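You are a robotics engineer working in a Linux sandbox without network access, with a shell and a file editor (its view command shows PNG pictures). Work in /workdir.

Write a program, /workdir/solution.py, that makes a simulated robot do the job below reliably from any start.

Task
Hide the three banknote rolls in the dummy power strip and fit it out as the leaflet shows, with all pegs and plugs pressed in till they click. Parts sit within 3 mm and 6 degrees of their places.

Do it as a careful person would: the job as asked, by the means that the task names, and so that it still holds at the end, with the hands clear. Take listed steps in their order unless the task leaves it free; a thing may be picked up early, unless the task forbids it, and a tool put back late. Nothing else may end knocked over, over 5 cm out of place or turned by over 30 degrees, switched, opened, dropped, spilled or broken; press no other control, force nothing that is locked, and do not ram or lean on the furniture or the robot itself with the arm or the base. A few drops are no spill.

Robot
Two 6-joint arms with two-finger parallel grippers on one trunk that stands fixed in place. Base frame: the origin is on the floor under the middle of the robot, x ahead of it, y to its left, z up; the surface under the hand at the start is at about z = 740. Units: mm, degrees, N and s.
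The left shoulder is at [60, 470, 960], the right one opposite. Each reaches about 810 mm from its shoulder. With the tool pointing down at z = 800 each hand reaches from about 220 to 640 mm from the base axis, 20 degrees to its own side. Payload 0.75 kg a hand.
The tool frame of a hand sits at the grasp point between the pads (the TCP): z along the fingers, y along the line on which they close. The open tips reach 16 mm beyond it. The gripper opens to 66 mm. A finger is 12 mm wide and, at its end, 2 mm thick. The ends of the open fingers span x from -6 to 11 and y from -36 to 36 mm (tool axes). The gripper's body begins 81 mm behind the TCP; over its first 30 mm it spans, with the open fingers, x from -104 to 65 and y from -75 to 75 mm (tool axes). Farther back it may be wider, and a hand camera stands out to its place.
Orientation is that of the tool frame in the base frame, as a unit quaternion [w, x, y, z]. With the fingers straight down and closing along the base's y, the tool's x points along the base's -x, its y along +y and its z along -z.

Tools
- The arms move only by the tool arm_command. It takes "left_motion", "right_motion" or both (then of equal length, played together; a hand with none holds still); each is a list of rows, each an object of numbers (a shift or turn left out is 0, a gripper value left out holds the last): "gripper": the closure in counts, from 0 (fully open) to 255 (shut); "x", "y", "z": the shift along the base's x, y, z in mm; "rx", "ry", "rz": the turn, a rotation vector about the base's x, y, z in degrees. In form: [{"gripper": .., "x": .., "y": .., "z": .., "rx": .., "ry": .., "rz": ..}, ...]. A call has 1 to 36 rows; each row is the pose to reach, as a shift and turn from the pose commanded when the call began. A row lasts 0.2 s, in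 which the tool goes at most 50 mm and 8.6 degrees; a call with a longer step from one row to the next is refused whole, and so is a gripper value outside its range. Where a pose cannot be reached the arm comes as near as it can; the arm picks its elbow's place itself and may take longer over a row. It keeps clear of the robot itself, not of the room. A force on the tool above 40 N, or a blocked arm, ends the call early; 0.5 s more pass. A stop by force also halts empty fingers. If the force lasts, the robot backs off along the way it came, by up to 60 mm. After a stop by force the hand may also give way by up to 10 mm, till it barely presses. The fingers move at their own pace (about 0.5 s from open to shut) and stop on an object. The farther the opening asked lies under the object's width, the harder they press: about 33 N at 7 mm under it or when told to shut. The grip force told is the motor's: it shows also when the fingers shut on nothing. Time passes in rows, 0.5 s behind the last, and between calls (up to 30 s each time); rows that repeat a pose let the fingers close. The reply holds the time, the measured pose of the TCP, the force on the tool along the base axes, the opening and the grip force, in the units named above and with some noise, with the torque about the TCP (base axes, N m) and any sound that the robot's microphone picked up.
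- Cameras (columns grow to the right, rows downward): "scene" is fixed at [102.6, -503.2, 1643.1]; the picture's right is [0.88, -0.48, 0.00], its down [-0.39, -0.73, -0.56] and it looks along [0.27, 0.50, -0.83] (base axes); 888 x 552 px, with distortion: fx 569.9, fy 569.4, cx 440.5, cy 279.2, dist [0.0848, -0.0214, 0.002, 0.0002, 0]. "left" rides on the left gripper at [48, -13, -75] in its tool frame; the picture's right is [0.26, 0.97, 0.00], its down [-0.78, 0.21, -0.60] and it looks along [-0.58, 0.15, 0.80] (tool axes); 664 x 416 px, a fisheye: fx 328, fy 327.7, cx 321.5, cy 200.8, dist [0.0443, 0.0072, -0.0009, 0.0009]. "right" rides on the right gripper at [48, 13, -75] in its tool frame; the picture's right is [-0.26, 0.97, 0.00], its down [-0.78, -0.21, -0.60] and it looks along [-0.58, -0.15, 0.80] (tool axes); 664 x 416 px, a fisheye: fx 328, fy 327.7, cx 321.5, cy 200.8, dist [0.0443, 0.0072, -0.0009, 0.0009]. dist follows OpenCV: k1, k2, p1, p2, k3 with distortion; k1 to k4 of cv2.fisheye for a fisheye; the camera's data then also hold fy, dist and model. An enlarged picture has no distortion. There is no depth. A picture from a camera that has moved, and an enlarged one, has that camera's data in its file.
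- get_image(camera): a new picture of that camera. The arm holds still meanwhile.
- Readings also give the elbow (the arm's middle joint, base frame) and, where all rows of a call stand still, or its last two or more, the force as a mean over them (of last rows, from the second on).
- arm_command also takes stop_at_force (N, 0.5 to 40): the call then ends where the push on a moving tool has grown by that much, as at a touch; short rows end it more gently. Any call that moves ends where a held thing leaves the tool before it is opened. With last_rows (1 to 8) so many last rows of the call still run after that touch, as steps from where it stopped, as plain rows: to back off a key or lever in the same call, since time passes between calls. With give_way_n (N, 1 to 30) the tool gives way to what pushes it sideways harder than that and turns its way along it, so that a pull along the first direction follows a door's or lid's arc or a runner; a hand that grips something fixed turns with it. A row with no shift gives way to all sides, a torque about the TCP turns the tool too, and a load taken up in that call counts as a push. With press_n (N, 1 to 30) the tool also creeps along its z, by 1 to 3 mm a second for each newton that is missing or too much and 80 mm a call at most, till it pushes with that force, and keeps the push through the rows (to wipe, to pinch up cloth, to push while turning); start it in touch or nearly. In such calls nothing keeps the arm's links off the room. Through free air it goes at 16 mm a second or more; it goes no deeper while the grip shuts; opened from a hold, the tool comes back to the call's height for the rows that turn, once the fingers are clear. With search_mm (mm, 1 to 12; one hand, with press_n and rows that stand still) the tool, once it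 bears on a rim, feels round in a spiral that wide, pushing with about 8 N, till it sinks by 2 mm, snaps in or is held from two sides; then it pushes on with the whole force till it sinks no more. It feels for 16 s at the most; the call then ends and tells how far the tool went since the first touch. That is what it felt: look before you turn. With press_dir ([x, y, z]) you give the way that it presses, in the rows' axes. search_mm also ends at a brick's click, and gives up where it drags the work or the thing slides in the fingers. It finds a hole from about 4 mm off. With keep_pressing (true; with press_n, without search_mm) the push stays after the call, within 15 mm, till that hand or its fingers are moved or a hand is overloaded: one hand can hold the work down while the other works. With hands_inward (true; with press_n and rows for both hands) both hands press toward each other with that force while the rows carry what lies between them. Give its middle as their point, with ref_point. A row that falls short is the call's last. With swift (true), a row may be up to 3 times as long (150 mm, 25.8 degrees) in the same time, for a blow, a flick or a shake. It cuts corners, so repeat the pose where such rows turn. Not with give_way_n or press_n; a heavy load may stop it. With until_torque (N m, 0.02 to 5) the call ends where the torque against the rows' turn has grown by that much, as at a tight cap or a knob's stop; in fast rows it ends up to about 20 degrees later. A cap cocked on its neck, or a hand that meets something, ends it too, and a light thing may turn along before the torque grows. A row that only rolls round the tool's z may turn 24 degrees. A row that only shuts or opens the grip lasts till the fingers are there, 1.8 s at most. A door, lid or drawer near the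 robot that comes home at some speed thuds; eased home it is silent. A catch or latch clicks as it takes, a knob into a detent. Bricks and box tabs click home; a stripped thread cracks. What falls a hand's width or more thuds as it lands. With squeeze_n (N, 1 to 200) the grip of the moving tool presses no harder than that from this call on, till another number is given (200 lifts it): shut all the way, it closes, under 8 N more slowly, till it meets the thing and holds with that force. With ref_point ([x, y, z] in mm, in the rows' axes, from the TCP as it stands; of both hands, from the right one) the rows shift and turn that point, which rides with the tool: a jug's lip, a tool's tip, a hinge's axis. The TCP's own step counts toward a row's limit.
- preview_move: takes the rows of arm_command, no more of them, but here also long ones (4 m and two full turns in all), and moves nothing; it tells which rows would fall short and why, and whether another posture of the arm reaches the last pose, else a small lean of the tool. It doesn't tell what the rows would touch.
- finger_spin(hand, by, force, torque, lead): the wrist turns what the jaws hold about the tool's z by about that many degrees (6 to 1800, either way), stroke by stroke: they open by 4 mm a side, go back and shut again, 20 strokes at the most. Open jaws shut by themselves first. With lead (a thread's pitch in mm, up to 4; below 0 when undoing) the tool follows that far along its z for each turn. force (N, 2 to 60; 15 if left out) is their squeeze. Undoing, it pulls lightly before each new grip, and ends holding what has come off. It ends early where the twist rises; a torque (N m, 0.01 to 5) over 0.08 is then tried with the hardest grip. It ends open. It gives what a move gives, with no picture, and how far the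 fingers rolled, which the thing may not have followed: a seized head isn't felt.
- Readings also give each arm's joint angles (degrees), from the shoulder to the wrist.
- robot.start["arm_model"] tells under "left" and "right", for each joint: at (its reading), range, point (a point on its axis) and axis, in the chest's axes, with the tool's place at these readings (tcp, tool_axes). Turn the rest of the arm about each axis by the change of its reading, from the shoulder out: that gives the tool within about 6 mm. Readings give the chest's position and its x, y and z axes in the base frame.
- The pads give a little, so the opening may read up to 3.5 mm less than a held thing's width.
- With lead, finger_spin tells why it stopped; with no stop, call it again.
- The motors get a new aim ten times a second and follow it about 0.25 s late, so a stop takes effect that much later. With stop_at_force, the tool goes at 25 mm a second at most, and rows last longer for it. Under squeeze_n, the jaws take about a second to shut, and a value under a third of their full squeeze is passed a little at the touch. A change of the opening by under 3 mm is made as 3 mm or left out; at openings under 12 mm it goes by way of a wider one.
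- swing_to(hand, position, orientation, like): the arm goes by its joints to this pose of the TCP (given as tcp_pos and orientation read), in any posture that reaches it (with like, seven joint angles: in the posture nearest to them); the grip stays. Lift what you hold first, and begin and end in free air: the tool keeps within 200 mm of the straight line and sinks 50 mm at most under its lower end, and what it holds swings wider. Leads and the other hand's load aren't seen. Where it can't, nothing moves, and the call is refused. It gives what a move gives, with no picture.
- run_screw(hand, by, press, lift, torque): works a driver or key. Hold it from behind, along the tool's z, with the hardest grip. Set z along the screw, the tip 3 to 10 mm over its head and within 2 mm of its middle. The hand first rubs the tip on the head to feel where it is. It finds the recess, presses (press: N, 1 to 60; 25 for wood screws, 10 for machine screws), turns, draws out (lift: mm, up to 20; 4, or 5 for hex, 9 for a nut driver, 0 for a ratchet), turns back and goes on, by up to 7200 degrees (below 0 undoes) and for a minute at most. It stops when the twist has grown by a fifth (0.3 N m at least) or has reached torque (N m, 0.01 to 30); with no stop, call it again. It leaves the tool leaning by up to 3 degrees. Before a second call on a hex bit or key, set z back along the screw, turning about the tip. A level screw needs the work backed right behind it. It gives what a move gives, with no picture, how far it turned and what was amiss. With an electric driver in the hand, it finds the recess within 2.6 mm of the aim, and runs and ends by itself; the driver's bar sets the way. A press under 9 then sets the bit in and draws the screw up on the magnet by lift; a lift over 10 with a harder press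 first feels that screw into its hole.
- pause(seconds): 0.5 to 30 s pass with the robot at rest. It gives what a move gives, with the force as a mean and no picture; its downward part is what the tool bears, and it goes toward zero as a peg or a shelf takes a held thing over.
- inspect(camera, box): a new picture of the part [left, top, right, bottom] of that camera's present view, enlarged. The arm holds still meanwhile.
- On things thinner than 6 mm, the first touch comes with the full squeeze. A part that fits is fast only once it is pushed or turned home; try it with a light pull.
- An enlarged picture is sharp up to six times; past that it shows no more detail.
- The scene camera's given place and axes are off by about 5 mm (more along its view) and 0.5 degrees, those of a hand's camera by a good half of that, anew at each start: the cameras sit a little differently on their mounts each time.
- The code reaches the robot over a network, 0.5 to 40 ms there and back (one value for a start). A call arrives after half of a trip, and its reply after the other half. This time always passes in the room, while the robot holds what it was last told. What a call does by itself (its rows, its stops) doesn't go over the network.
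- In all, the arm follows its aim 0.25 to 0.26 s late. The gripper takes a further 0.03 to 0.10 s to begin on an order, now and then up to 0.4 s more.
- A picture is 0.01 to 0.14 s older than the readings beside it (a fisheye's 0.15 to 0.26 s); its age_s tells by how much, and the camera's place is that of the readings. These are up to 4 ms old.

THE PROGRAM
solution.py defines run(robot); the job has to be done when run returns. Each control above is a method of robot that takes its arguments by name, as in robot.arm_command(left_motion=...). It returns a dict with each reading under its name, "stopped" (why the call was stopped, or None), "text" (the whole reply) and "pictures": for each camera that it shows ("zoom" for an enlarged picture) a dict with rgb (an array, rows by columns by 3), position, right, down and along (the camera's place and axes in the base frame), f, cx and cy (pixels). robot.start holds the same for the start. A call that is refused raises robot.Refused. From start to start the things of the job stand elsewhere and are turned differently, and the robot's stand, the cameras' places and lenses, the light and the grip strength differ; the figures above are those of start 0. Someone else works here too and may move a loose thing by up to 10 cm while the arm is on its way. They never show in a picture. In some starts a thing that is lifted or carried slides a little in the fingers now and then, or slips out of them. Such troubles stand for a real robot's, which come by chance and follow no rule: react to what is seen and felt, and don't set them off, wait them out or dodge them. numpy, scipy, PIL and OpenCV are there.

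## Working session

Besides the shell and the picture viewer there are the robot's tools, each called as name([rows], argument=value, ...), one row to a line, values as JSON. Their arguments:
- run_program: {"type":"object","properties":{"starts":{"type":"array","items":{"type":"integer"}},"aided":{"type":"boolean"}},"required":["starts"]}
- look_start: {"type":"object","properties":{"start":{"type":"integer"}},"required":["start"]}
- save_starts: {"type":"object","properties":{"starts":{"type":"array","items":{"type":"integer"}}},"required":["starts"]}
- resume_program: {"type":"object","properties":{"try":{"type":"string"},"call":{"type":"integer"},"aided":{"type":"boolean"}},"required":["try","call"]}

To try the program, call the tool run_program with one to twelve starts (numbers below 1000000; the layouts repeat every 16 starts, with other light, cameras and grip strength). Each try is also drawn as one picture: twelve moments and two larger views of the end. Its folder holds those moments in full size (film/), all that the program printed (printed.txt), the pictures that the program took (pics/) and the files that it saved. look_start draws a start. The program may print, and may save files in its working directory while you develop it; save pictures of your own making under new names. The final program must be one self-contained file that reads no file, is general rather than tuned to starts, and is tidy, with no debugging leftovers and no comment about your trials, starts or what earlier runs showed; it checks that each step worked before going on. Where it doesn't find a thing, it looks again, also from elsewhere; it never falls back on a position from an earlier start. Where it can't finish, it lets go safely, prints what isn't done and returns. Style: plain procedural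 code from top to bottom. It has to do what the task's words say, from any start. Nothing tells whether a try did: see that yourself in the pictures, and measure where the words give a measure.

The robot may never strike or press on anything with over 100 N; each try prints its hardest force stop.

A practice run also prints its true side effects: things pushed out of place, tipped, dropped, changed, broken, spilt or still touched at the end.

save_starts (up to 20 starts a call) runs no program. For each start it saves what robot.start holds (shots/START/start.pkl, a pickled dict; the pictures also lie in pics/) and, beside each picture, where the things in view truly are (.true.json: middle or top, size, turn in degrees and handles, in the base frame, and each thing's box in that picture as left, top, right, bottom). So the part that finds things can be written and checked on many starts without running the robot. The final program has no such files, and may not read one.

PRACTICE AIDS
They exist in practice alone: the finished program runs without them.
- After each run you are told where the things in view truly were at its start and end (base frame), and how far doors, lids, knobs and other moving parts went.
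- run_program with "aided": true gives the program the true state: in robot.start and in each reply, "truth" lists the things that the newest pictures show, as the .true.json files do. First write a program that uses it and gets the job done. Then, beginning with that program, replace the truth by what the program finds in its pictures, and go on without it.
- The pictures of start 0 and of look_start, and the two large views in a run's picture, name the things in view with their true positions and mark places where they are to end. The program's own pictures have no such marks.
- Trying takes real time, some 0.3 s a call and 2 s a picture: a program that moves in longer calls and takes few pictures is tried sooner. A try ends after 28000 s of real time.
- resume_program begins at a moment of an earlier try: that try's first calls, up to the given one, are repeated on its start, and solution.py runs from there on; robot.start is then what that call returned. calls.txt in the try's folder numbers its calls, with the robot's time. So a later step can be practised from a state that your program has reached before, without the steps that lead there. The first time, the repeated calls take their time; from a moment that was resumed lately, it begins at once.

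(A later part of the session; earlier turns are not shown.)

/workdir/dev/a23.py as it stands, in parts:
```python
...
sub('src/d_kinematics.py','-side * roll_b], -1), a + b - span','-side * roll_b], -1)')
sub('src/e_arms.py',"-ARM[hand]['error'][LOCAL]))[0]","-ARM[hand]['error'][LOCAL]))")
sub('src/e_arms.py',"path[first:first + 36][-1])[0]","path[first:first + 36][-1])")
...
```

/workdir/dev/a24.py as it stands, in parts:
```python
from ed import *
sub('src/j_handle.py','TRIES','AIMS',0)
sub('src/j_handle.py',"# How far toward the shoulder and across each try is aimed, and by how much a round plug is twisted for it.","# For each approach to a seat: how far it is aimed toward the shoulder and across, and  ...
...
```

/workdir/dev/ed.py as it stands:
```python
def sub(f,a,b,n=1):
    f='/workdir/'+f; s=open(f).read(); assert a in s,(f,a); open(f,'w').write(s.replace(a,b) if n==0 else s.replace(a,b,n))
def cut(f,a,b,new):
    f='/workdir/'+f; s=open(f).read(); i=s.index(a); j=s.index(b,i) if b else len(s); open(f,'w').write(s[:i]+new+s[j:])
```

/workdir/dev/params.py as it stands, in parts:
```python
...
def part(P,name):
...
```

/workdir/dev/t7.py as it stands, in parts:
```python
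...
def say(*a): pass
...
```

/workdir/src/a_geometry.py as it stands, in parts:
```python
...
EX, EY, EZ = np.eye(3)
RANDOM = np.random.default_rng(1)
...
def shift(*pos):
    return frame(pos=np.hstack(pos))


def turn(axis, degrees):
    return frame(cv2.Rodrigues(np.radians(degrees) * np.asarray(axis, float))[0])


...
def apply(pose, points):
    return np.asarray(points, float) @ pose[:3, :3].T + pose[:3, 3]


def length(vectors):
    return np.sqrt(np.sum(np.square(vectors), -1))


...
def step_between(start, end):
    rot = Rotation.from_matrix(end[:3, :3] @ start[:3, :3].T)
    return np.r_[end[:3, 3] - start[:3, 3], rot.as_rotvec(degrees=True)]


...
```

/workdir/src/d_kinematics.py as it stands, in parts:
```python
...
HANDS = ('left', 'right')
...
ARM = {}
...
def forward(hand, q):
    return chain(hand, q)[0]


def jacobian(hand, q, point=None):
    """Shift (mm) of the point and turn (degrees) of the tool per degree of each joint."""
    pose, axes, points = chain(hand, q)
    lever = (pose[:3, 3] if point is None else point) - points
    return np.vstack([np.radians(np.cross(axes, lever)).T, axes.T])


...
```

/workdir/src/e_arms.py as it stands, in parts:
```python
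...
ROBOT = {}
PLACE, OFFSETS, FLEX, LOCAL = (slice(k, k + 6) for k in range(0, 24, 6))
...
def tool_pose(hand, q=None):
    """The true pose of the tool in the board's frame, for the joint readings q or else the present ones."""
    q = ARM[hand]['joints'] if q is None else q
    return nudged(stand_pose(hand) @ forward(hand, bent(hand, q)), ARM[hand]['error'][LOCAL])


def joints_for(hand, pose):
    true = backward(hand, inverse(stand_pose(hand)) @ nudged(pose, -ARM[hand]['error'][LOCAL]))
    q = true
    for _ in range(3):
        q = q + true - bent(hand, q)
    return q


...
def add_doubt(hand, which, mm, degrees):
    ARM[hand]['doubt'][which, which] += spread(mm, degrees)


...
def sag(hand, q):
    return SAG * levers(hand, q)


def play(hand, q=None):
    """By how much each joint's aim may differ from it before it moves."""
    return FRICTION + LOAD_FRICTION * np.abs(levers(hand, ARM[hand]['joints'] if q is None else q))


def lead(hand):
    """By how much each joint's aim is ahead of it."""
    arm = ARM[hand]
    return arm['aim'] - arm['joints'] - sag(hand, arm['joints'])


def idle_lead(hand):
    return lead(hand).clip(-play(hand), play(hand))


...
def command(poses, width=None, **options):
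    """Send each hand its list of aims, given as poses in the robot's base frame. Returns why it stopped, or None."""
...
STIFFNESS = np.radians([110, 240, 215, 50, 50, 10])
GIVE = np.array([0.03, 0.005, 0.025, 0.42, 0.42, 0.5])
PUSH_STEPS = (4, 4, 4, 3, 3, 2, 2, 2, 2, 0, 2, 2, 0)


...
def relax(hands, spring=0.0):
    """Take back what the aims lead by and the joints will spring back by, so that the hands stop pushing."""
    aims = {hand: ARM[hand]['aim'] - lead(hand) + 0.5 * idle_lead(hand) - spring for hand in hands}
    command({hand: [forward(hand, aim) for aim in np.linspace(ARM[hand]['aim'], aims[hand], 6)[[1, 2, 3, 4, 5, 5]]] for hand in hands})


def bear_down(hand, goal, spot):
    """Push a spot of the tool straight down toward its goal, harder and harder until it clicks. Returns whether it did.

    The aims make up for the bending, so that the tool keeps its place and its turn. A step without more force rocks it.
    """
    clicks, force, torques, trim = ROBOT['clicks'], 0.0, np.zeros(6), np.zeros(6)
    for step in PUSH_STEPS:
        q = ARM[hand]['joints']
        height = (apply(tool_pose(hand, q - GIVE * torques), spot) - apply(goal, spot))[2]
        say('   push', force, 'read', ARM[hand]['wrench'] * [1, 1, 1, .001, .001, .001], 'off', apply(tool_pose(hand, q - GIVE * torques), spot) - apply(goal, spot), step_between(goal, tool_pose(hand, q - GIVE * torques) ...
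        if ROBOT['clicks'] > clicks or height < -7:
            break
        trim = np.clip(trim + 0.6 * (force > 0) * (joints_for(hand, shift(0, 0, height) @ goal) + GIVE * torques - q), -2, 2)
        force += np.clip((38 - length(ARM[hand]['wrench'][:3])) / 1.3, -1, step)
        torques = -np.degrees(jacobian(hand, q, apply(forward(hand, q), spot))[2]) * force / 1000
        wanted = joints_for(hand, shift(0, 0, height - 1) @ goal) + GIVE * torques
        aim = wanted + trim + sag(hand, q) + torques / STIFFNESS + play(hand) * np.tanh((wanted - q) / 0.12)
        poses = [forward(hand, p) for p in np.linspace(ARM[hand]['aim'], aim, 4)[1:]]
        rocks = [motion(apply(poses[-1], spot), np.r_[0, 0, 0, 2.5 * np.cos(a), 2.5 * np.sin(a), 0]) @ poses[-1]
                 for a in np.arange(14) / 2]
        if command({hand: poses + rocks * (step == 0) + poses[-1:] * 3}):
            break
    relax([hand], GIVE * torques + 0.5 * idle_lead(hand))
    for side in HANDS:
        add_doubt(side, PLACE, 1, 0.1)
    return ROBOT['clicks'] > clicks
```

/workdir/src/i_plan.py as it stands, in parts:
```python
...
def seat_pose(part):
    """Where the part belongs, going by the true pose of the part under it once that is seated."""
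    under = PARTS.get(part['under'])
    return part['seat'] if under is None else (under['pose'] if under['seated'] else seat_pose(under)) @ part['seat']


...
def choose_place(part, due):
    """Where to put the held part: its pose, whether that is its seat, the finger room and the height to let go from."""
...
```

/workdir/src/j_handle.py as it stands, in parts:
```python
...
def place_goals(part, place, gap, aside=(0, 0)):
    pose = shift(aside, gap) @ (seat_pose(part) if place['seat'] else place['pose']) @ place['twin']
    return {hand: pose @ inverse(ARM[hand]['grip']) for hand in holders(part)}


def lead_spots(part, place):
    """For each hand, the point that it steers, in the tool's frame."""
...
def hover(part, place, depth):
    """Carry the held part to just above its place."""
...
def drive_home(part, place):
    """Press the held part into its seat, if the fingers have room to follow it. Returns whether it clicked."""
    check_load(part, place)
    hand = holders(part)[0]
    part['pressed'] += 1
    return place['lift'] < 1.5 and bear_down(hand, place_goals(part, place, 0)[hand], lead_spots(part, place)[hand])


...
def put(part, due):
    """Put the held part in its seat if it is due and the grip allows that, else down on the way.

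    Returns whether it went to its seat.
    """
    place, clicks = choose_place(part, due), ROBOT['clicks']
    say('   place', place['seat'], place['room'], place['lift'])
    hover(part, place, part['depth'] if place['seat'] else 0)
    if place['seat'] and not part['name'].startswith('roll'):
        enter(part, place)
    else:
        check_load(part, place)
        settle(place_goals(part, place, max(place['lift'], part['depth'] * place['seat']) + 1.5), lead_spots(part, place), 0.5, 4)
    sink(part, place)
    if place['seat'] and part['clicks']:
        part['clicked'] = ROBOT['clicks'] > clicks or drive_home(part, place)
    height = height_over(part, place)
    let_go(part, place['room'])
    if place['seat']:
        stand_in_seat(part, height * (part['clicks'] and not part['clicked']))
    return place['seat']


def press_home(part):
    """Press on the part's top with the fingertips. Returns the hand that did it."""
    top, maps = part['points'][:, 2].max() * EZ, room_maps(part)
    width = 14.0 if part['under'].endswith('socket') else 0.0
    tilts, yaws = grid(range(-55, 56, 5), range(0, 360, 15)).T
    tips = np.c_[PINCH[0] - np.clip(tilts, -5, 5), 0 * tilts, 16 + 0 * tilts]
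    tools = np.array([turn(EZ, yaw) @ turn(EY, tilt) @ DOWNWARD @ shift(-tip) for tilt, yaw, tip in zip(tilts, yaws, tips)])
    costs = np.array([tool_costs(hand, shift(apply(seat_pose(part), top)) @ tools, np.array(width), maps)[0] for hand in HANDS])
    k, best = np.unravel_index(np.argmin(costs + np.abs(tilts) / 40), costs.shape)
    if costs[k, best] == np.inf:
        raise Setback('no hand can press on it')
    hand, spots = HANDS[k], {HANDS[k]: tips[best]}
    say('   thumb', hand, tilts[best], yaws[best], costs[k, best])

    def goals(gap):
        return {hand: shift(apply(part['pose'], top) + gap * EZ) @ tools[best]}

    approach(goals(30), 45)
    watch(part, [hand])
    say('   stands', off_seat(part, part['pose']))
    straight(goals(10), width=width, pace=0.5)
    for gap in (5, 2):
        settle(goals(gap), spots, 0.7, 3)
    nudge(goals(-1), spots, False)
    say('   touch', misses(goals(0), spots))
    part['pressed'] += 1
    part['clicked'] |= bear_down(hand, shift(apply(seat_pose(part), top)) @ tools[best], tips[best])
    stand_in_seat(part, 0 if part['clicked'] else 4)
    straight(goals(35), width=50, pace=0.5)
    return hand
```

```bash
cd /workdir/dev; export OMP_NUM_THREADS=1; cat > a25.py <<'E'
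from ed import *
sub('src/e_arms.py',"PUSH_STEPS = (4, 4, 4, 3, 3, 2, 2, 2, 2, 0, 2, 2, 0)\n","""DRIVEN = np.array([1, 0.5, 1, 1, 1, 1])
PUSH_FORCES = (4, 8, 12, 15, 18, 20, 23, 26, 30, 30)
STEERED_FORCE = 20
""")
cut('src/e_arms.py',"def bear_down(",None,'''def aim_by_torque(hand, torques, before):
    """The aim at which the joints bear these torques (N m) instead of those before, going by what the motors read.

    The shoulder is not driven through its friction, which would show in the force reading and stop the arm too soon.
    """
    arm = ARM[hand]
    slopes, friction = jacobian(hand, arm['joints']), play(hand) * STIFFNESS
    motors = -(np.degrees(arm['wrench'][:3] @ slopes[:3]) + arm['wrench'][3:] @ slopes[3:]) / 1000
    say('        motors', motors, 'lead', lead(hand) * STIFFNESS, 'want', torques)
    return arm['aim'] + (torques + DRIVEN * friction * np.tanh(torques / friction) - motors) / STIFFNESS + GIVE * (torques - before)


def bear_down(hand, goal, spot, leans=()):
    """Push a spot of the tool down toward its goal, harder and harder until there is a click.

    In the lighter pushes the aims make up for the bending, so that the tool keeps its place and its turn. The harder
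    ones go by force alone, at last with each of the leans (N, along x and y), which right a plug that stands cocked.
    """
    pushes = [(0, 0, force) for force in PUSH_FORCES] + [(x, y, PUSH_FORCES[-1]) for x, y in leans for _ in range(2)]
    clicks, torques, trim = ROBOT['clicks'], np.zeros(6), np.zeros(6)
    for x, y, force in pushes:
        q, before = ARM[hand]['joints'], torques
        miss = apply(tool_pose(hand, q - GIVE * before), spot) - apply(goal, spot)
        say('   push', force, (x, y), 'before: read', ARM[hand]['wrench'] * [1, 1, 1, .001, .001, .001], 'off', miss, step_between(goal, tool_pose(hand, q - GIVE * before))[3:])
        if ROBOT['clicks'] > clicks or miss[2] < -7 or length(miss[:2]) > 9:
            break
        torques = np.degrees((x, y, -force) @ jacobian(hand, q, apply(forward(hand, q), spot))[:3]) / 1000
        if force <= STEERED_FORCE:
            trim = np.clip(trim + 0.6 * before.any() * (joints_for(hand, shift(0, 0, miss[2]) @ goal) + GIVE * before - q), -2, 2)
            wanted = joints_for(hand, shift(0, 0, miss[2] - 1) @ goal) + GIVE * torques
            aim = wanted + trim + sag(hand, q) + torques / STIFFNESS + play(hand) * np.tanh((wanted - q) / 0.12)
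        else:
            aim = aim_by_torque(hand, torques, before)
        if command({hand: [forward(hand, p) for p in np.linspace(ARM[hand]['aim'], aim, 4)[[1, 2, 3, 3, 3, 3]]]}):
            break
    relax([hand], GIVE * torques + 0.5 * idle_lead(hand))
    for side in HANDS:
        add_doubt(side, PLACE, 1, 0.1)
''')
sub('src/j_handle.py','''fingers have room to follow it. Returns whether it clicked."""''','''fingers have room to follow it."""''')
sub('src/j_handle.py',"""    return place['lift'] < 1.5 and bear_down(hand, place_goals(part, place, 0)[hand], lead_spots(part, place)[hand])
""","""    if place['lift'] < 1.5:
        bear_down(hand, place_goals(part, place, 0)[hand], lead_spots(part, place)[hand])
""")
sub('src/j_handle.py',"""    place, clicks = choose_place(part, due), ROBOT['clicks']
""","""    place = choose_place(part, due)
""")
sub('src/j_handle.py',"""    hover(part, place, part['depth'] if place['seat'] else 0)
""","""    hover(part, place, part['depth'] if place['seat'] else 0)
    part['clicked'] = False
""")
sub('src/j_handle.py',"""    if place['seat'] and part['clicks']:
        part['clicked'] = ROBOT['clicks'] > clicks or drive_home(part, place)
""","""    if place['seat'] and part['clicks'] and not part['clicked']:
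        drive_home(part, place)
""")
sub('src/j_handle.py',"""    width = 14.0 if part['under'].endswith('socket') else 0.0
""","""    width, lean = (14.0, 5) if part['under'].endswith('socket') else (0.0, 2)
""")
sub('src/j_handle.py',"""    k, best = np.unravel_index(np.argmin(costs + np.abs(tilts) / 40), costs.shape)
""","""    costs += np.abs(tilts) / 40 + part['pressed'] // 2 * RANDOM.uniform(0, 0.4, costs.shape)
    k, best = np.unravel_index(np.argmin(costs), costs.shape)
""")
sub('src/j_handle.py',"""    part['clicked'] |= bear_down(hand, shift(apply(seat_pose(part), top)) @ tools[best], tips[best])
""","""    if not part['clicked']:
        bear_down(part, hand, shift(apply(seat_pose(part), top)) @ tools[best], tips[best], lean * np.array([EY, -EY, EX, -EX])[:, :2])
""")
E
echo written
```

```text
written
```

```bash
cd /workdir; ls; ls dev dev/src 2>/dev/null; cat dev/a25.py; wc -l solution.py
```

```text
__pycache__
dev
old
pics
runs
shots
solution.py
src
start0
dev:
P.json
P2.json
a.png
a.txt
a10.py
a11.py
a12.py
a13.py
a14.py
a15.py
a16.py
a17.py
a18.py
a19.py
a20.py
a21.py
a22.py
a23.py
a24.py
a25.py
a5.py
a6.py
a7.py
a8.py
a9.py
att.sh
b.png
b.txt
boards.pkl
bundle.py
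cal.py
camfit.py
camfit_005_start0.pkl
camfit_005_start14.pkl
camfit_005_start9.pkl
camfit_006_start4.pkl
cams.pkl
closes.pkl
colours.pkl
colours.py
det.py
e1.py
e10.py
e2.py
e3.py
e4.py
e5.py
e6.py
e7.py
e8.py
e9.py
ed.py
en.py
en.sh
exp_head.py
f.sh
final.sh
finger.pkl
fingerfit.py
gr.py
harness.py
hull.npz
hull.py
kin1.py
kin2.py
label.py
labels.pkl
lg.sh
lib.py
m0.png
m1.png
m2.png
m3.png
measure1.py
measure2.py
mk.sh
mock.py
mont.py
nl.pkl
nl0.py
ortho.py
p1.txt
p2.txt
par.sh
params.py
pc.py
pg.py
pg2.py
plan.py
plot.py
sh.py
shc.py
show.py
sv.py
sysid.py
sysid2.py
sysid3.py
sysid4.py
sysid5.py
sysid6.py
sysid7.py
t.py
t10.py
t11.py
t12.py
t13.py
t14.py
t15.py
t16.py
t17.py
t2.py
t3.py
t4.py
t5.py
t6.py
t7.py
t8.py
t9.py
tap.py
tr.py
unused.py
v.png
v2.png
from ed import *
sub('src/e_arms.py',"PUSH_STEPS = (4, 4, 4, 3, 3, 2, 2, 2, 2, 0, 2, 2, 0)\n","""DRIVEN = np.array([1, 0.5, 1, 1, 1, 1])
PUSH_FORCES = (4, 8, 12, 15, 18, 20, 23, 26, 30, 30)
STEERED_FORCE = 20
""")
cut('src/e_arms.py',"def bear_down(",None,'''def aim_by_torque(hand, torques, before):
    """The aim at which the joints bear these torques (N m) instead of those before, going by what the motors read.

    The shoulder is not driven through its friction, which would show in the force reading and stop the arm too soon.
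    """
    arm = ARM[hand]
    slopes, friction = jacobian(hand, arm['joints']), play(hand) * STIFFNESS
    motors = -(np.degrees(arm['wrench'][:3] @ slopes[:3]) + arm['wrench'][3:] @ slopes[3:]) / 1000
    say('        motors', motors, 'lead', lead(hand) * STIFFNESS, 'want', torques)
    return arm['aim'] + (torques + DRIVEN * friction * np.tanh(torques / friction) - motors) / STIFFNESS + GIVE * (torques - before)


def bear_down(hand, goal, spot, leans=()):
    """Push a spot of the tool down toward its goal, harder and harder until there is a click.

    In the lighter pushes the aims make up for the bending, so that the tool keeps its place and its turn. The harder
    ones go by force alone, at last with each of the leans (N, along x and y), which right a plug that stands cocked.
    """
    pushes = [(0, 0, force) for force in PUSH_FORCES] + [(x, y, PUSH_FORCES[-1]) for x, y in leans for _ in range(2)]
    clicks, torques, trim = ROBOT['clicks'], np.zeros(6), np.zeros(6)
    for x, y, force in pushes:
        q, before = ARM[hand]['joints'], torques
        miss = apply(tool_pose(hand, q - GIVE * before), spot) - apply(goal, spot)
        say('   push', force, (x, y), 'before: read', ARM[hand]['wrench'] * [1, 1, 1, .001, .001, .001], 'off', miss, step_between(goal, tool_pose(hand, q - GIVE * before))[3:])
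        if ROBOT['clicks'] > clicks or miss[2] < -7 or length(miss[:2]) > 9:
            break
        torques = np.degrees((x, y, -force) @ jacobian(hand, q, apply(forward(hand, q), spot))[:3]) / 1000
        if force <= STEERED_FORCE:
            trim = np.clip(trim + 0.6 * before.any() * (joints_for(hand, shift(0, 0, miss[2]) @ goal) + GIVE * before - q), -2, 2)
            wanted = joints_for(hand, shift(0, 0, miss[2] - 1) @ goal) + GIVE * torques
            aim = wanted + trim + sag(hand, q) + torques / STIFFNESS + play(hand) * np.tanh((wanted - q) / 0.12)
        else:
            aim = aim_by_torque(hand, torques, before)
        if command({hand: [forward(hand, p) for p in np.linspace(ARM[hand]['aim'], aim, 4)[[1, 2, 3, 3, 3, 3]]]}):
            break
    relax([hand], GIVE * torques + 0.5 * idle_lead(hand))
    for side in HANDS:
        add_doubt(side, PLACE, 1, 0.1)
''')
sub('src/j_handle.py','''fingers have room to follow it. Returns whether it clicked."""''','''fingers have room to follow it."""''')
sub('src/j_handle.py',"""    return place['lift'] < 1.5 and bear_down(hand, place_goals(part, place, 0)[hand], lead_spots(part, place)[hand])
""","""    if place['lift'] < 1.5:
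        bear_down(hand, place_goals(part, place, 0)[hand], lead_spots(part, place)[hand])
""")
sub('src/j_handle.py',"""    place, clicks = choose_place(part, due), ROBOT['clicks']
""","""    place = choose_place(part, due)
""")
sub('src/j_handle.py',"""    hover(part, place, part['depth'] if place['seat'] else 0)
""","""    hover(part, place, part['depth'] if place['seat'] else 0)
    part['clicked'] = False
""")
sub('src/j_handle.py',"""    if place['seat'] and part['clicks']:
        part['clicked'] = ROBOT['clicks'] > clicks or drive_home(part, place)
""","""    if place['seat'] and part['clicks'] and not part['clicked']:
        drive_home(part, place)
""")
sub('src/j_handle.py',"""    width = 14.0 if part['under'].endswith('socket') else 0.0
""","""    width, lean = (14.0, 5) if part['under'].endswith('socket') else (0.0, 2)
""")
sub('src/j_handle.py',"""    k, best = np.unravel_index(np.argmin(costs + np.abs(tilts) / 40), costs.shape)
""","""    costs += np.abs(tilts) / 40 + part['pressed'] // 2 * RANDOM.uniform(0, 0.4, costs.shape)
    k, best = np.unravel_index(np.argmin(costs), costs.shape)
""")
sub('src/j_handle.py',"""    part['clicked'] |= bear_down(hand, shift(apply(seat_pose(part), top)) @ tools[best], tips[best])
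""","""    if not part['clicked']:
        bear_down(part, hand, shift(apply(seat_pose(part), top)) @ tools[best], tips[best], lean * np.array([EY, -EY, EX, -EX])[:, :2])
""")
2475 solution.py
```

```bash
cd /workdir; ls src; cat src/e_arms.py
```

```text
a_geometry.py
b_parts.py
c_vision.py
d_kinematics.py
e_arms.py
f_look.py
g_space.py
h_find.py
i_plan.py
j_handle.py
k_job.py


# ---------------------------------------------------------------- where the hands truly are
# The readings err by the stand's place, by joint offsets, by the joints' flex under gravity and by a small
# local rest. A Kalman filter learns these errors from every picture of a hand's camera.

ROBOT = {}
PLACE, OFFSETS, FLEX, LOCAL = (slice(k, k + 6) for k in range(0, 24, 6))
ERROR_MEANS = np.r_[np.zeros(12), 0, -0.3, 0.5, 1.7, 1.7, 0, np.zeros(6)]
ERROR_SIGMAS = np.r_[8, 7, 7, 0.3, 0.3, 0.5, 0.9, 0.9, 0.8, 2.3, 1.4, 2.5, 0, 0.7, 0.7, 0.8, 1, 0, 0.9, 0.9, 0.9, 0.25, 0.25, 0.25]


def levers(hand, q):
    """The lever of the hand's weight about each joint, as a share of a link's length."""
    pose, axes, points = chain(hand, q)
    return -np.cross(axes, apply(pose, (0, 0, -110)) - points)[:, 2] / 300


def stand_pose(hand):
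    return motion(np.zeros(3), ARM[hand]['error'][PLACE]) @ ROBOT['stand']


def bent(hand, q):
    error = ARM[hand]['error']
    return q + error[OFFSETS] + error[FLEX] * levers(hand, q)


def tool_pose(hand, q=None):
    """The true pose of the tool in the board's frame, for the joint readings q or else the present ones."""
    q = ARM[hand]['joints'] if q is None else q
    return nudged(stand_pose(hand) @ forward(hand, bent(hand, q)), ARM[hand]['error'][LOCAL])


def joints_for(hand, pose):
    true = backward(hand, inverse(stand_pose(hand)) @ nudged(pose, -ARM[hand]['error'][LOCAL]))
    q = true
    for _ in range(3):
        q = q + true - bent(hand, q)
    return q


def carried(lever):
    """How a step about one point reads about another point, which lies the lever away from it."""
    return np.block([[np.eye(3), np.radians(np.cross(np.eye(3), lever)).T], [np.zeros((3, 3)), np.eye(3)]])


def error_slopes(hand, point):
    """The tool's step about the point per unit of each error."""
    q = ARM[hand]['joints']
    joints = jacobian(hand, bent(hand, q), apply(inverse(stand_pose(hand)), point))
    return np.hstack([carried(point), joints, joints * levers(hand, q), carried(point - tool_pose(hand)[:3, 3])])


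def add_doubt(hand, which, mm, degrees):
    ARM[hand]['doubt'][which, which] += spread(mm, degrees)


def take_readings(reply):
    ROBOT['clock'] = reply['clock']
    for hand in HANDS:
        arm, q = ARM[hand], read_joints(hand, reply)
        keep = np.ones(24)
        keep[LOCAL] = np.exp(-length(q - arm['joints']) / 40)
        arm['error'] = arm['error'] * keep
        arm['doubt'] = arm['doubt'] * np.outer(keep, keep) + np.diag((1 - keep ** 2) * ERROR_SIGMAS ** 2)
        arm['joints'], arm['width'] = q, reply[hand + '_grip_width']
        arm['wrench'] = np.r_[reply.get(hand + '_mean force', reply[hand + '_ft_force']), 1000 * np.array(reply[hand + '_moment'])]


def learn_arms(start):
    for hand in HANDS:
        learn_links(hand, start)
        q = read_joints(hand, start)
        ARM[hand].update(joints=q, aim=q + sag(hand, q), error=ERROR_MEANS, doubt=np.diag(ERROR_SIGMAS ** 2), load=None,
                         camera=inverse(forward(hand, q)) @ new_view(start['pictures'][hand])['pose'],
                         width=start[hand + '_grip_width'])


def gripper_bodies(pose, width):
    return [(PALM, pose)] + [(FINGERS[side], pose @ shift(0, side * width / 2, 0)) for side in (-1, 1)]


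def link_bodies(hand, q):
    _, axes, points = chain(hand, bent(hand, q))
    bodies = [(LENS, tool_pose(hand, q))]
    for start, end in ((points[1], points[2]), (points[2], points[3])):
        along = unit(end - start)
        bodies.append((LINK, stand_pose(hand) @ frame(np.c_[along, axes[1], np.cross(along, axes[1])], start)))
    return bodies


def robot_bodies(camera):
    """What of the robot can stand in the way of that camera."""
    bodies = [(STAND, ROBOT['stand'])]
    for hand in HANDS:
        bodies += gripper_bodies(tool_pose(hand), ARM[hand]['width'])[camera == hand:]
        bodies += link_bodies(hand, ARM[hand]['joints']) if camera != hand else []
    return bodies


# ---------------------------------------------------------------- moving the arms
# A joint stays put until its aim leads it by more than its friction, so each aim is set that much ahead.

FRICTION = np.array([0.18, 0.17, 0.38, 0.15, 0.27, 0.21])
LOAD_FRICTION = np.array([0, 0.63, 0.13, 0, 0, 0])
CREEP = np.array([0.1, 0.02, 0.15, 0.04, 0.12, 0.1])
SAG = np.array([0, -0.75, -0.3, 0, 0, 0])
ROW_KEYS = ('x', 'y', 'z', 'rx', 'ry', 'rz')


class Setback(Exception):
    """A step did not work out, so the hands back off and it is taken up anew."""


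def call(control, **arguments):
    """Use a control of the robot, take its readings and count the clicks that it heard."""
    try:
        reply = getattr(ROBOT['api'], control)(**arguments)
    except ROBOT['api'].Refused as refusal:
        raise Setback(str(refusal))
    heard = ' '.join(line for line in reply['text'].splitlines() if line.startswith('heard'))
    ROBOT['clicks'] += 'snap' in heard or 'click' in heard
    if control == 'arm_command':
        take_readings(reply)
    return reply


def sag(hand, q):
    return SAG * levers(hand, q)


def play(hand, q=None):
    """By how much each joint's aim may differ from it before it moves."""
    return FRICTION + LOAD_FRICTION * np.abs(levers(hand, ARM[hand]['joints'] if q is None else q))


def lead(hand):
    """By how much each joint's aim is ahead of it."""
    arm = ARM[hand]
    return arm['aim'] - arm['joints'] - sag(hand, arm['joints'])


def idle_lead(hand):
    return lead(hand).clip(-play(hand), play(hand))


def learn_lead(hand, before, gain):
    """After a move in free air, the joints that turned are at the end of their play and the others within it."""
    turned = ARM[hand]['joints'] - before
    surely = np.clip((np.abs(turned) - CREEP * play(hand)) / 0.3, 0, 1)
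    ARM[hand]['aim'] = ARM[hand]['aim'] + gain * (surely * np.sign(turned) * play(hand) * (1 - CREEP)
                                                  + (1 - surely) * idle_lead(hand) - lead(hand))


def closure(width):
    """The gripper's counts for an opening."""
    return int(round(np.interp(width, [0, 5.9, 18.9, 35, 50, 66], [255, 230, 180, 120, 60, 0])))


def command(poses, width=None, **options):
    """Send each hand its list of aims, given as poses in the robot's base frame. Returns why it stopped, or None."""
    for first in range(0, len(next(iter(poses.values()))), 36):
        for hand, path in poses.items():
            start = forward(hand, ARM[hand]['aim'])
            rows = [dict(zip(ROW_KEYS, step_between(start, pose).round(3).tolist())) for pose in path[first:first + 36]]
            if width is not None:
                rows[0]['gripper'] = closure(width)
            options[hand + '_motion'] = rows
        stopped = call('arm_command', **options)['stopped']
        for hand, path in poses.items():
            ARM[hand]['aim'] = ARM[hand]['joints'] if stopped else backward(hand, path[first:first + 36][-1])
        if stopped and 'left the tool' in stopped:
            raise Setback('it slipped out of the fingers')
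        if stopped:
            return stopped
    return None


def follow(paths, width=None, pace=1.0):
    """Take each hand through its joint waypoints, in free air."""
    aims, before = {}, {}
    for hand, path in paths.items():
        q, ahead, aims[hand] = ARM[hand]['joints'], lead(hand).clip(-play(hand), play(hand)) / play(hand), [ARM[hand]['aim']]
        for goal in path:
            ahead = np.where(np.abs(goal - q) > 0.03, np.sign(goal - q), ahead)
            aims[hand] += [p + sag(hand, p) + ahead * play(hand, p) for p in np.linspace(q, goal, 2 + int(length(goal - q) / 8))]
            q = goal
        before[hand] = np.where((q - ARM[hand]['joints']) * ahead > 1.5, ahead, 0)
    spans = {}
    for hand, path in aims.items():
        poses = [forward(hand, aim) for aim in path]
        spans[hand] = np.cumsum([0] + [1e-6 + max(*distance(a, b) / (40, 7), np.abs(p - q).max() / 7)
                                       for a, b, p, q in zip(poses, poses[1:], path, path[1:])])
    longest = max(span[-1] for span in spans.values()) / pace
    speeds = np.minimum(1, 0.2 * np.minimum(2 * np.arange(1, 4 + int(longest + 1)), np.arange(3 + int(longest + 1), 0, -1)))
    shares = np.r_[np.cumsum(speeds) / speeds.sum(), 1, 1]
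    stopped = command({hand: [forward(hand, np.array([np.interp(share * spans[hand][-1], spans[hand], column)
                                                      for column in np.transpose(aims[hand])])) for share in shares]
                       for hand in paths}, width)
    if stopped:
        raise Setback(stopped)
    for hand in paths:
        learn_lead(hand, ARM[hand]['joints'] - before[hand], 1)


def straight(goals, **options):
    """Move each tool on a straight line to its goal."""
    steps = {hand: step_between(tool_pose(hand), goal) for hand, goal in goals.items()}
    count = 1 + int(max(length(step) for step in steps.values()) / 15)
    follow({hand: [joints_for(hand, nudged(tool_pose(hand), step * k / count)) for k in range(1, count + 1)]
            for hand, step in steps.items()}, **options)


def nudge(goals, spots, free=True):
    """Bring a spot of each tool (in its own frame) to where it is at the goal, by a pure shift of the aim.

    Small turns of the aim are not followed well, so the shift is solved from how the joints take up their play.
    """
    poses, before = {}, {hand: ARM[hand]['joints'] for hand in goals}
    for hand, goal in goals.items():
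        q, ahead, spot, slack = before[hand], lead(hand), apply(tool_pose(hand), spots[hand]), play(hand)
        wanted = apply(goal, spots[hand]) - spot
        slopes = jacobian(hand, bent(hand, q), apply(inverse(stand_pose(hand)), spot))[:3]
        turns = np.linalg.inv(jacobian(hand, ARM[hand]['aim']))[:, :3]
        wanted, offsets = wanted * min(1, 15 / (length(wanted) + 1e-6)), np.zeros((1, 3))
        for scatter in (4 + length(wanted) / 2) * 0.62 ** np.arange(12):
            offsets = np.vstack([offsets, offsets[RANDOM.integers(len(offsets), size=400)] + scatter * RANDOM.normal(size=(400, 3))])
            after = ahead + offsets @ turns.T
            moves = after - (1 - CREEP) * after.clip(-slack, slack)
            costs = length((moves @ slopes.T - wanted) * (1, 1, 0.5)) ** 2 + 0.15 * length(moves * length(slopes.T))
            costs += 0.002 * length(offsets) ** 2 / (1 + length(wanted))
            offsets = offsets[np.argsort(costs)[:10]]
        poses[hand] = [shift(offsets[0]) @ forward(hand, ARM[hand]['aim'])] * 4
    stopped = command(poses)
    for hand in goals if free and not stopped else ():
        learn_lead(hand, before[hand], 0.6)
    return not stopped


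def misses(goals, spots):
    return np.array([apply(tool_pose(hand), spots[hand]) - apply(goal, spots[hand]) for hand, goal in goals.items()])


def settle(goals, spots, tolerance, tries=5):
    """Nudge the spots until each is within the tolerance of its goal; a miss in height counts less."""
    for _ in range(tries):
        off = [hand for hand, miss in zip(goals, misses(goals, spots)) if length(miss * (1, 1, 0.35)) > tolerance]
        if not off or not nudge({hand: goals[hand] for hand in off}, spots):
            break
    return length(misses(goals, spots) * (1, 1, 0.35)).max()


def set_width(hands, width, **options):
    command({hand: [forward(hand, ARM[hand]['aim'])] * 4 for hand in hands}, width, **options)


# ---------------------------------------------------------------- pushing
# Under a push each joint lags behind its aim, and it bends a little more than its reading shows.

STIFFNESS = np.radians([110, 240, 215, 50, 50, 10])
GIVE = np.array([0.03, 0.005, 0.025, 0.42, 0.42, 0.5])
PUSH_STEPS = (4, 4, 4, 3, 3, 2, 2, 2, 2, 0, 2, 2, 0)


def skid(hand):
    """How far (x, y) the tool skids for each mm that its aim goes below what it bears on."""
    slopes = jacobian(hand, ARM[hand]['joints'])[:3]
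    compliance = slopes / STIFFNESS @ slopes[2]
    return compliance[:2] / compliance[2]


def relax(hands, spring=0.0):
    """Take back what the aims lead by and the joints will spring back by, so that the hands stop pushing."""
    aims = {hand: ARM[hand]['aim'] - lead(hand) + 0.5 * idle_lead(hand) - spring for hand in hands}
    command({hand: [forward(hand, aim) for aim in np.linspace(ARM[hand]['aim'], aims[hand], 6)[[1, 2, 3, 4, 5, 5]]] for hand in hands})


def bear_down(hand, goal, spot):
    """Push a spot of the tool straight down toward its goal, harder and harder until it clicks. Returns whether it did.

    The aims make up for the bending, so that the tool keeps its place and its turn. A step without more force rocks it.
    """
    clicks, force, torques, trim = ROBOT['clicks'], 0.0, np.zeros(6), np.zeros(6)
    for step in PUSH_STEPS:
        q = ARM[hand]['joints']
        height = (apply(tool_pose(hand, q - GIVE * torques), spot) - apply(goal, spot))[2]
        say('   push', force, 'read', ARM[hand]['wrench'] * [1, 1, 1, .001, .001, .001], 'off', apply(tool_pose(hand, q - GIVE * torques), spot) - apply(goal, spot), step_between(goal, tool_pose(hand, q - GIVE * torques))[3:], 'trim', trim)
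        if ROBOT['clicks'] > clicks or height < -7:
            break
        trim = np.clip(trim + 0.6 * (force > 0) * (joints_for(hand, shift(0, 0, height) @ goal) + GIVE * torques - q), -2, 2)
        force += np.clip((38 - length(ARM[hand]['wrench'][:3])) / 1.3, -1, step)
        torques = -np.degrees(jacobian(hand, q, apply(forward(hand, q), spot))[2]) * force / 1000
        wanted = joints_for(hand, shift(0, 0, height - 1) @ goal) + GIVE * torques
        aim = wanted + trim + sag(hand, q) + torques / STIFFNESS + play(hand) * np.tanh((wanted - q) / 0.12)
        poses = [forward(hand, p) for p in np.linspace(ARM[hand]['aim'], aim, 4)[1:]]
        rocks = [motion(apply(poses[-1], spot), np.r_[0, 0, 0, 2.5 * np.cos(a), 2.5 * np.sin(a), 0]) @ poses[-1]
                 for a in np.arange(14) / 2]
        if command({hand: poses + rocks * (step == 0) + poses[-1:] * 3}):
            break
    relax([hand], GIVE * torques + 0.5 * idle_lead(hand))
    for side in HANDS:
        add_doubt(side, PLACE, 1, 0.1)
    return ROBOT['clicks'] > clicks
```

```bash
cd /workdir; cat src/j_handle.py
```

```text
# ---------------------------------------------------------------- taking a part
# Long parts are carried by both hands. Each hand keeps its own estimate (grip) of the part's pose in it.

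STEADY = spread(0.1, 0.05, 0.1, 0.1, 0.2, 0.1)
SLID = spread(2.5, 0.5, 2.5, 2, 7, 2)
SIGHT_LINE = block_shape(((-4.2, -4.2, 0), (4.2, 4.2, 80)))


def drawn_back(tool, gap):
    """The tool's pose lifted by the gap, square to the line on which the fingers close."""
    return shift(gap * unit(EZ - tool[2, 1] * tool[:3, 1])) @ tool


def opening_for(width, room):
    return np.clip(width + max(4, room + 2), 13, 66)


def approach(goals, width=None):
    """Take the hands to their goals through free air."""
    if len(goals) == 1:
        clear_for(*next(iter(goals.items())))
    follow({hand: route(hand, goal) for hand, goal in goals.items()}, width)


def watch(part, hands):
    """Sharpen the pose of a lying part with each hand's camera, and make sure that it still lies there that way."""
    for hand in hands:
        view, screens = look(hand, part), screens_for(part)
        observe(part, view)
        _, seen, quality = rating(part, part['pose'], [view], screens)
        say('   there', part['name'], seen, quality)
        if seen > 0.25 and quality < 0.55 and part['sites']:
            result = fitted(part, [view], part['pose'], screens, LEANING)
            say('   refit', result['quality'], step_between(part['pose'], result['pose']))
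            if result['quality'] > max(0.65, quality + 0.2):
                part['pose'], part['doubt'], quality = result['pose'], result['doubt'], result['quality']
                observe(part, view)
        snapshot('watch', view, hand=hand, name=part['name'])
        if seen > 0.25 and quality < 0.4:
            lose(part)
            raise Setback('it is not where it was')
        crosswise = part['pose'] @ turn(EZ, 90)
        if part['square'] and rating(part, crosswise, [view], screens)[0] > rating(part, part['pose'], [view], screens)[0] + 100:
            part['pose'] = part['last'] = crosswise
            raise Setback('it lies crosswise')


def take(part, plan):
    """Go down round the part, shut the fingers on it and lift it."""
    grasps, opening = plan['grasps'], opening_for(plan['width'], plan['room'])
    spots = dict.fromkeys(grasps, PINCH)
    clear = 9 + apply(part['pose'], part['points'])[:, 2].max() - min(apply(part['pose'] @ grasp, PINCH)[2] for grasp in grasps.values())

    def goals(gap):
        return {hand: drawn_back(part['pose'] @ grasp, gap) for hand, grasp in grasps.items()}

    approach(goals(clear + 25), opening)
    watch(part, grasps)
    straight(goals(clear))
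    settle(goals(clear), spots, 0.8, 3)
    watch(part, grasps)
    settle(goals(clear), spots, 0.6, 3)
    straight(goals(3), pace=0.4)
    miss = settle(goals(0), spots, 0.6)
    say('   miss', miss, [step_between(tool_pose(h), g) for h, g in goals(0).items()])
    if miss > 2:
        raise Setback('the fingers did not get round it')
    grips = {hand: inverse(tool_pose(hand)) @ part['pose'] for hand in grasps}
    set_width(grasps, 0, squeeze_n=12 if part['name'].startswith('roll') else 200)
    say('   widths', [ARM[hand]['width'] for hand in grasps], plan['width'])
    if any(abs(ARM[hand]['width'] + 1 - plan['width']) > 3 + 0.08 * plan['width'] for hand in grasps):
        set_width(grasps, opening)
        raise Setback('the fingers did not shut on it as planned')
    for hand, grasp in grasps.items():
        error = step_between(frame(), shift(-PINCH) @ grips[hand] @ grasp @ shift(PINCH))
        ARM[hand].update({'load': part, 'grip': motion(PINCH, error * (1, 0, 1, 0.5, 1, 0.3)) @ inverse(grasp),
                          'grip doubt': spread(0.8, 0.4, 0.8, 2, 2.5, 2) * (1 + 10 * plan['skew']) + roll_doubt(part, grips[hand]) / 2})
    part.update(seated=False, pressed=0, clicked=False)
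    straight({hand: shift(0, 0, max(25, part['depth'] + 10)) @ tool_pose(hand) for hand in grasps}, pace=0.5)
    look_at_load(part)


def load_screens(view):
    """What hides the held part, and the line of sight to a peg's hole, which looks like the peg's tip."""
    part = ARM[view['camera']]['load']
    hole = seat_pose(part)[:3, 3]
    sight = unit(view['pose'][:3, 3] - hole)
    across = unit(np.cross(sight, EX))
    return screens_for(part) + [(SIGHT_LINE, frame(np.c_[across, np.cross(sight, across), sight], hole))] * part['name'].endswith('peg')


def fit_grip(view, grip, doubt):
    """Fit the held part, from this grip and doubt (in tool axes). Returns its merit, quality, grip and doubt."""
    part, tool = ARM[view['camera']]['load'], tool_pose(view['camera'])
    axes, pivot, screens = np.kron(np.eye(2), tool[:3, :3]), apply(tool, PINCH), load_screens(view)
    covariance = axes @ doubt @ axes.T
    step, information, _, _ = fit([view], [(part['shape'], tool @ grip)], screens, pivot, covariance)
    pose = motion(pivot, step) @ tool @ grip
    worth, _, quality = rating(part, pose, [view], screens)
    return worth, quality, inverse(tool) @ pose, axes.T @ narrowed(covariance, tempered(information, 0.2, 0.3)) @ axes


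def slid_grips(view):
    """The grips to which the held part has most likely slid between the pads."""
    arm, tool = ARM[view['camera']], tool_pose(view['camera'])
    part, pinch = arm['load'], apply(tool, PINCH)
    screens, view = screens_before(view, pinch, part['radius'] + 30, load_screens(view))
    grips = [motion(PINCH, np.r_[x, 0, z, 0, angle, 0]) @ arm['grip']
             for x, z, angle in grid(range(-20, 21, 5), range(-5, 21, 5), range(-30, 31, 15) if part['sites'] else [0])]
    merits = [merit(*agreement(view, [(part['shape'], tool @ grip)], screens, 2 * pixels_per_mm(view, pinch)))[0] for grip in grips]
    return [grips[k] for k in np.argsort(merits)[-5:]]


def displacement(part, a, b):
    """By how much the part's points differ between two poses, at the most."""
    return length(apply(a, part['points']) - apply(b, part['points'])).max()


def look_at_load(part, under=None):
    """Look with each hand that holds the part, for its pose in the hand and for the part under its seat.

    Returns how far (mm) its pose in the hands has changed.
    """
    changes = []
    for hand in holders(part):
        arm = ARM[hand]
        say('   width', arm['width'])
        if arm['width'] < 2:
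            raise Setback('it slipped out of the fingers')
        view = look(hand, under)
        best = steady = fit_grip(view, arm['grip'], arm['grip doubt'] + STEADY)
        if steady[1] < 0.8:
            slid = max((fit_grip(view, grip, SLID) for grip in [arm['grip']] + slid_grips(view)), key=lambda found: found[0])
            if slid[0] > steady[0] and slid[1] > steady[1] + 0.06 + 0.018 * displacement(part, slid[2], steady[2]):
                best = slid
        changes.append(displacement(part, best[2], arm['grip']))
        say('   grip', hand, steady[1], best[1], step_between(shift(-PINCH) @ arm['grip'], shift(-PINCH) @ best[2]))
        arm['grip'], arm['grip doubt'] = best[2:]
        place_view(hand, view)
        if under is not None:
            observe(under, view)
        snapshot('load', view, hand=hand, name=part['name'])
    return max(changes)


def let_go(part, room):
    """Open the hands that hold the part and draw them back."""
    hands = holders(part)
    part['pose'] = part['last'] = tool_pose(hands[0]) @ ARM[hands[0]]['grip']
    part['doubt'] = spread(1.5, 3)
    relax(hands)
    for hand in hands:
        ARM[hand]['load'] = None
    set_width(hands, opening_for(ARM[hands[0]]['width'] + 1, room))
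    straight({hand: drawn_back(tool_pose(hand), 35) for hand in hands}, pace=0.4)


# ---------------------------------------------------------------- putting it in its place
# The hands steer the lowest point of the part, as that is what has to find its way in.

# For each approach to a seat: how far it is aimed toward the shoulder and across, and how far a round plug is twisted.
AIMS = ((0.3, 0, 0), (0.7, 0, 0), (0.8, 0.6, 5), (0.8, -0.6, -5), (1.3, 0, 10), (0, 0, -10),
        (0.8, 1.1, 15), (0.8, -1.1, -15), (-0.5, 0, 0))


def place_goals(part, place, gap, aside=(0, 0)):
    pose = shift(aside, gap) @ (seat_pose(part) if place['seat'] else place['pose']) @ place['twin']
    return {hand: pose @ inverse(ARM[hand]['grip']) for hand in holders(part)}


def lead_spots(part, place):
    """For each hand, the point that it steers, in the tool's frame."""
    spots = {}
    for hand in holders(part):
        grip = ARM[hand]['grip']
        if not part['sites']:
            point = apply(inverse(grip), PINCH) * EY
        elif place['seat'] and part['under']:
            point = part['points'][:, 2].min() * EZ
        else:
            point = part['middle']
        spots[hand] = apply(grip, point)
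    return spots


def height_over(part, place):
    say('     over', misses(place_goals(part, place, 0), lead_spots(part, place)))
    return misses(place_goals(part, place, 0), lead_spots(part, place))[:, 2].max()


def check_load(part, place):
    if look_at_load(part, PARTS.get(part['under']) if place['seat'] else None) > 5:
        raise Setback('it slid in the fingers')


def hover(part, place, depth):
    """Carry the held part to just above its place."""
    goals = place_goals(part, place, depth + 30)
    if len(goals) == 1:
        approach(goals)
    else:
        rise = max(0, 80 - part['pose'][2, 3])
        straight({hand: shift(0, 0, rise) @ tool_pose(hand) for hand in goals}, pace=0.6)
        straight(place_goals(part, place, 80 - (seat_pose(part) if place['seat'] else place['pose'])[2, 3]), pace=0.6)
    check_load(part, place)
    straight(place_goals(part, place, depth + 12), pace=0.5)
    settle(place_goals(part, place, depth + 12), lead_spots(part, place), 0.6, 3)
    check_load(part, place)
    settle(place_goals(part, place, depth + 4), lead_spots(part, place), 0.5, 3)


def touch_down(part, place, aside):
    """Lower the part onto the mouth of its seat and lean on it a little. Returns whether it went in."""
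    depth, hand = part['depth'], holders(part)[0]
    for gap in depth - np.array([0.5, 2.5, 4.5, 5.5])[:4 - part['clicks']]:
        nudge(place_goals(part, place, gap, aside), lead_spots(part, place), False)
        if height_over(part, place) < depth - 2.8:
            return True
    for push in (8, 14) if part['clicks'] else ():
        nudge(place_goals(part, place, depth - push, 0.5 * aside - (push - 1.5) * skid(hand)), lead_spots(part, place), False)
        if height_over(part, place) < depth - 2.8 - 0.05 * push:
            return True
    return False


def enter(part, place):
    """Feel the part into the mouth of its seat; when it lands on the rim, look again and try a little aside.

    A hand that bears on something skids away from its shoulder, so the first aims lie on the near side.
    """
    depth, twin = part['depth'], place['twin']
    outward = unit(sum(skid(hand) for hand in holders(part)))
    for k, (near, across, twist) in enumerate(AIMS):
        if k and part['round']:
            place['twin'] = twin @ turn(EZ, twist)
            straight(place_goals(part, place, depth + 5), pace=0.5)
        elif k:
            nudge(place_goals(part, place, depth + 3), lead_spots(part, place), False)
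        if k % 3 < 2:
            check_load(part, place)
        aside = (across * outward[::-1] * (1, -1) - near * outward) * (0.5 if part['round'] else 1)
        settle(place_goals(part, place, depth + 1.2, aside), lead_spots(part, place), 0.25, 6)
        say('   settle', k, misses(place_goals(part, place, depth + 1.2, aside), lead_spots(part, place)), aside)
        if touch_down(part, place, aside):
            return
    raise Setback('it does not go into its seat')


def sink(part, place):
    """Lower the part until it is down or sticks, or as far as the fingers have room."""
    floor = place['lift']
    for gap in np.r_[np.arange(height_over(part, place) - 5, floor, -5), floor - 1, floor - 1]:
        nudge(place_goals(part, place, gap), lead_spots(part, place), False)
        if height_over(part, place) > gap + 4 and part['clicks'] and gap < part['depth'] - 10:
            break


def drive_home(part, place):
    """Press the held part into its seat, if the fingers have room to follow it. Returns whether it clicked."""
    check_load(part, place)
    hand = holders(part)[0]
    part['pressed'] += 1
    return place['lift'] < 1.5 and bear_down(hand, place_goals(part, place, 0)[hand], lead_spots(part, place)[hand])


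def stand_in_seat(part, height):
    """Take the part to stand in its seat at about this height."""
    part['pose'] = part['last'] = shift(0, 0, max(0, height)) @ seat_pose(part)
    if part['clicks']:
        part['doubt'] = spread(0.6, 0.6, 2.5, 1, 1, 1) if part['clicked'] else spread(1.5, 1.5, 3.5, 6, 6, 2)
    else:
        part['doubt'] = spread(1.5, 3 if part['sites'] else 0.7)


def put(part, due):
    """Put the held part in its seat if it is due and the grip allows that, else down on the way.

    Returns whether it went to its seat.
    """
    place, clicks = choose_place(part, due), ROBOT['clicks']
    say('   place', place['seat'], place['room'], place['lift'])
    hover(part, place, part['depth'] if place['seat'] else 0)
    if place['seat'] and not part['name'].startswith('roll'):
        enter(part, place)
    else:
        check_load(part, place)
        settle(place_goals(part, place, max(place['lift'], part['depth'] * place['seat']) + 1.5), lead_spots(part, place), 0.5, 4)
    sink(part, place)
    if place['seat'] and part['clicks']:
        part['clicked'] = ROBOT['clicks'] > clicks or drive_home(part, place)
    height = height_over(part, place)
    let_go(part, place['room'])
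    if place['seat']:
        stand_in_seat(part, height * (part['clicks'] and not part['clicked']))
    return place['seat']


def press_home(part):
    """Press on the part's top with the fingertips. Returns the hand that did it."""
    top, maps = part['points'][:, 2].max() * EZ, room_maps(part)
    width = 14.0 if part['under'].endswith('socket') else 0.0
    tilts, yaws = grid(range(-55, 56, 5), range(0, 360, 15)).T
    tips = np.c_[PINCH[0] - np.clip(tilts, -5, 5), 0 * tilts, 16 + 0 * tilts]
    tools = np.array([turn(EZ, yaw) @ turn(EY, tilt) @ DOWNWARD @ shift(-tip) for tilt, yaw, tip in zip(tilts, yaws, tips)])
    costs = np.array([tool_costs(hand, shift(apply(seat_pose(part), top)) @ tools, np.array(width), maps)[0] for hand in HANDS])
    k, best = np.unravel_index(np.argmin(costs + np.abs(tilts) / 40), costs.shape)
    if costs[k, best] == np.inf:
        raise Setback('no hand can press on it')
    hand, spots = HANDS[k], {HANDS[k]: tips[best]}
    say('   thumb', hand, tilts[best], yaws[best], costs[k, best])

    def goals(gap):
        return {hand: shift(apply(part['pose'], top) + gap * EZ) @ tools[best]}

    approach(goals(30), 45)
    watch(part, [hand])
    say('   stands', off_seat(part, part['pose']))
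    straight(goals(10), width=width, pace=0.5)
    for gap in (5, 2):
        settle(goals(gap), spots, 0.7, 3)
    nudge(goals(-1), spots, False)
    say('   touch', misses(goals(0), spots))
    part['pressed'] += 1
    part['clicked'] |= bear_down(hand, shift(apply(seat_pose(part), top)) @ tools[best], tips[best])
    stand_in_seat(part, 0 if part['clicked'] else 4)
    straight(goals(35), width=50, pace=0.5)
    return hand
```

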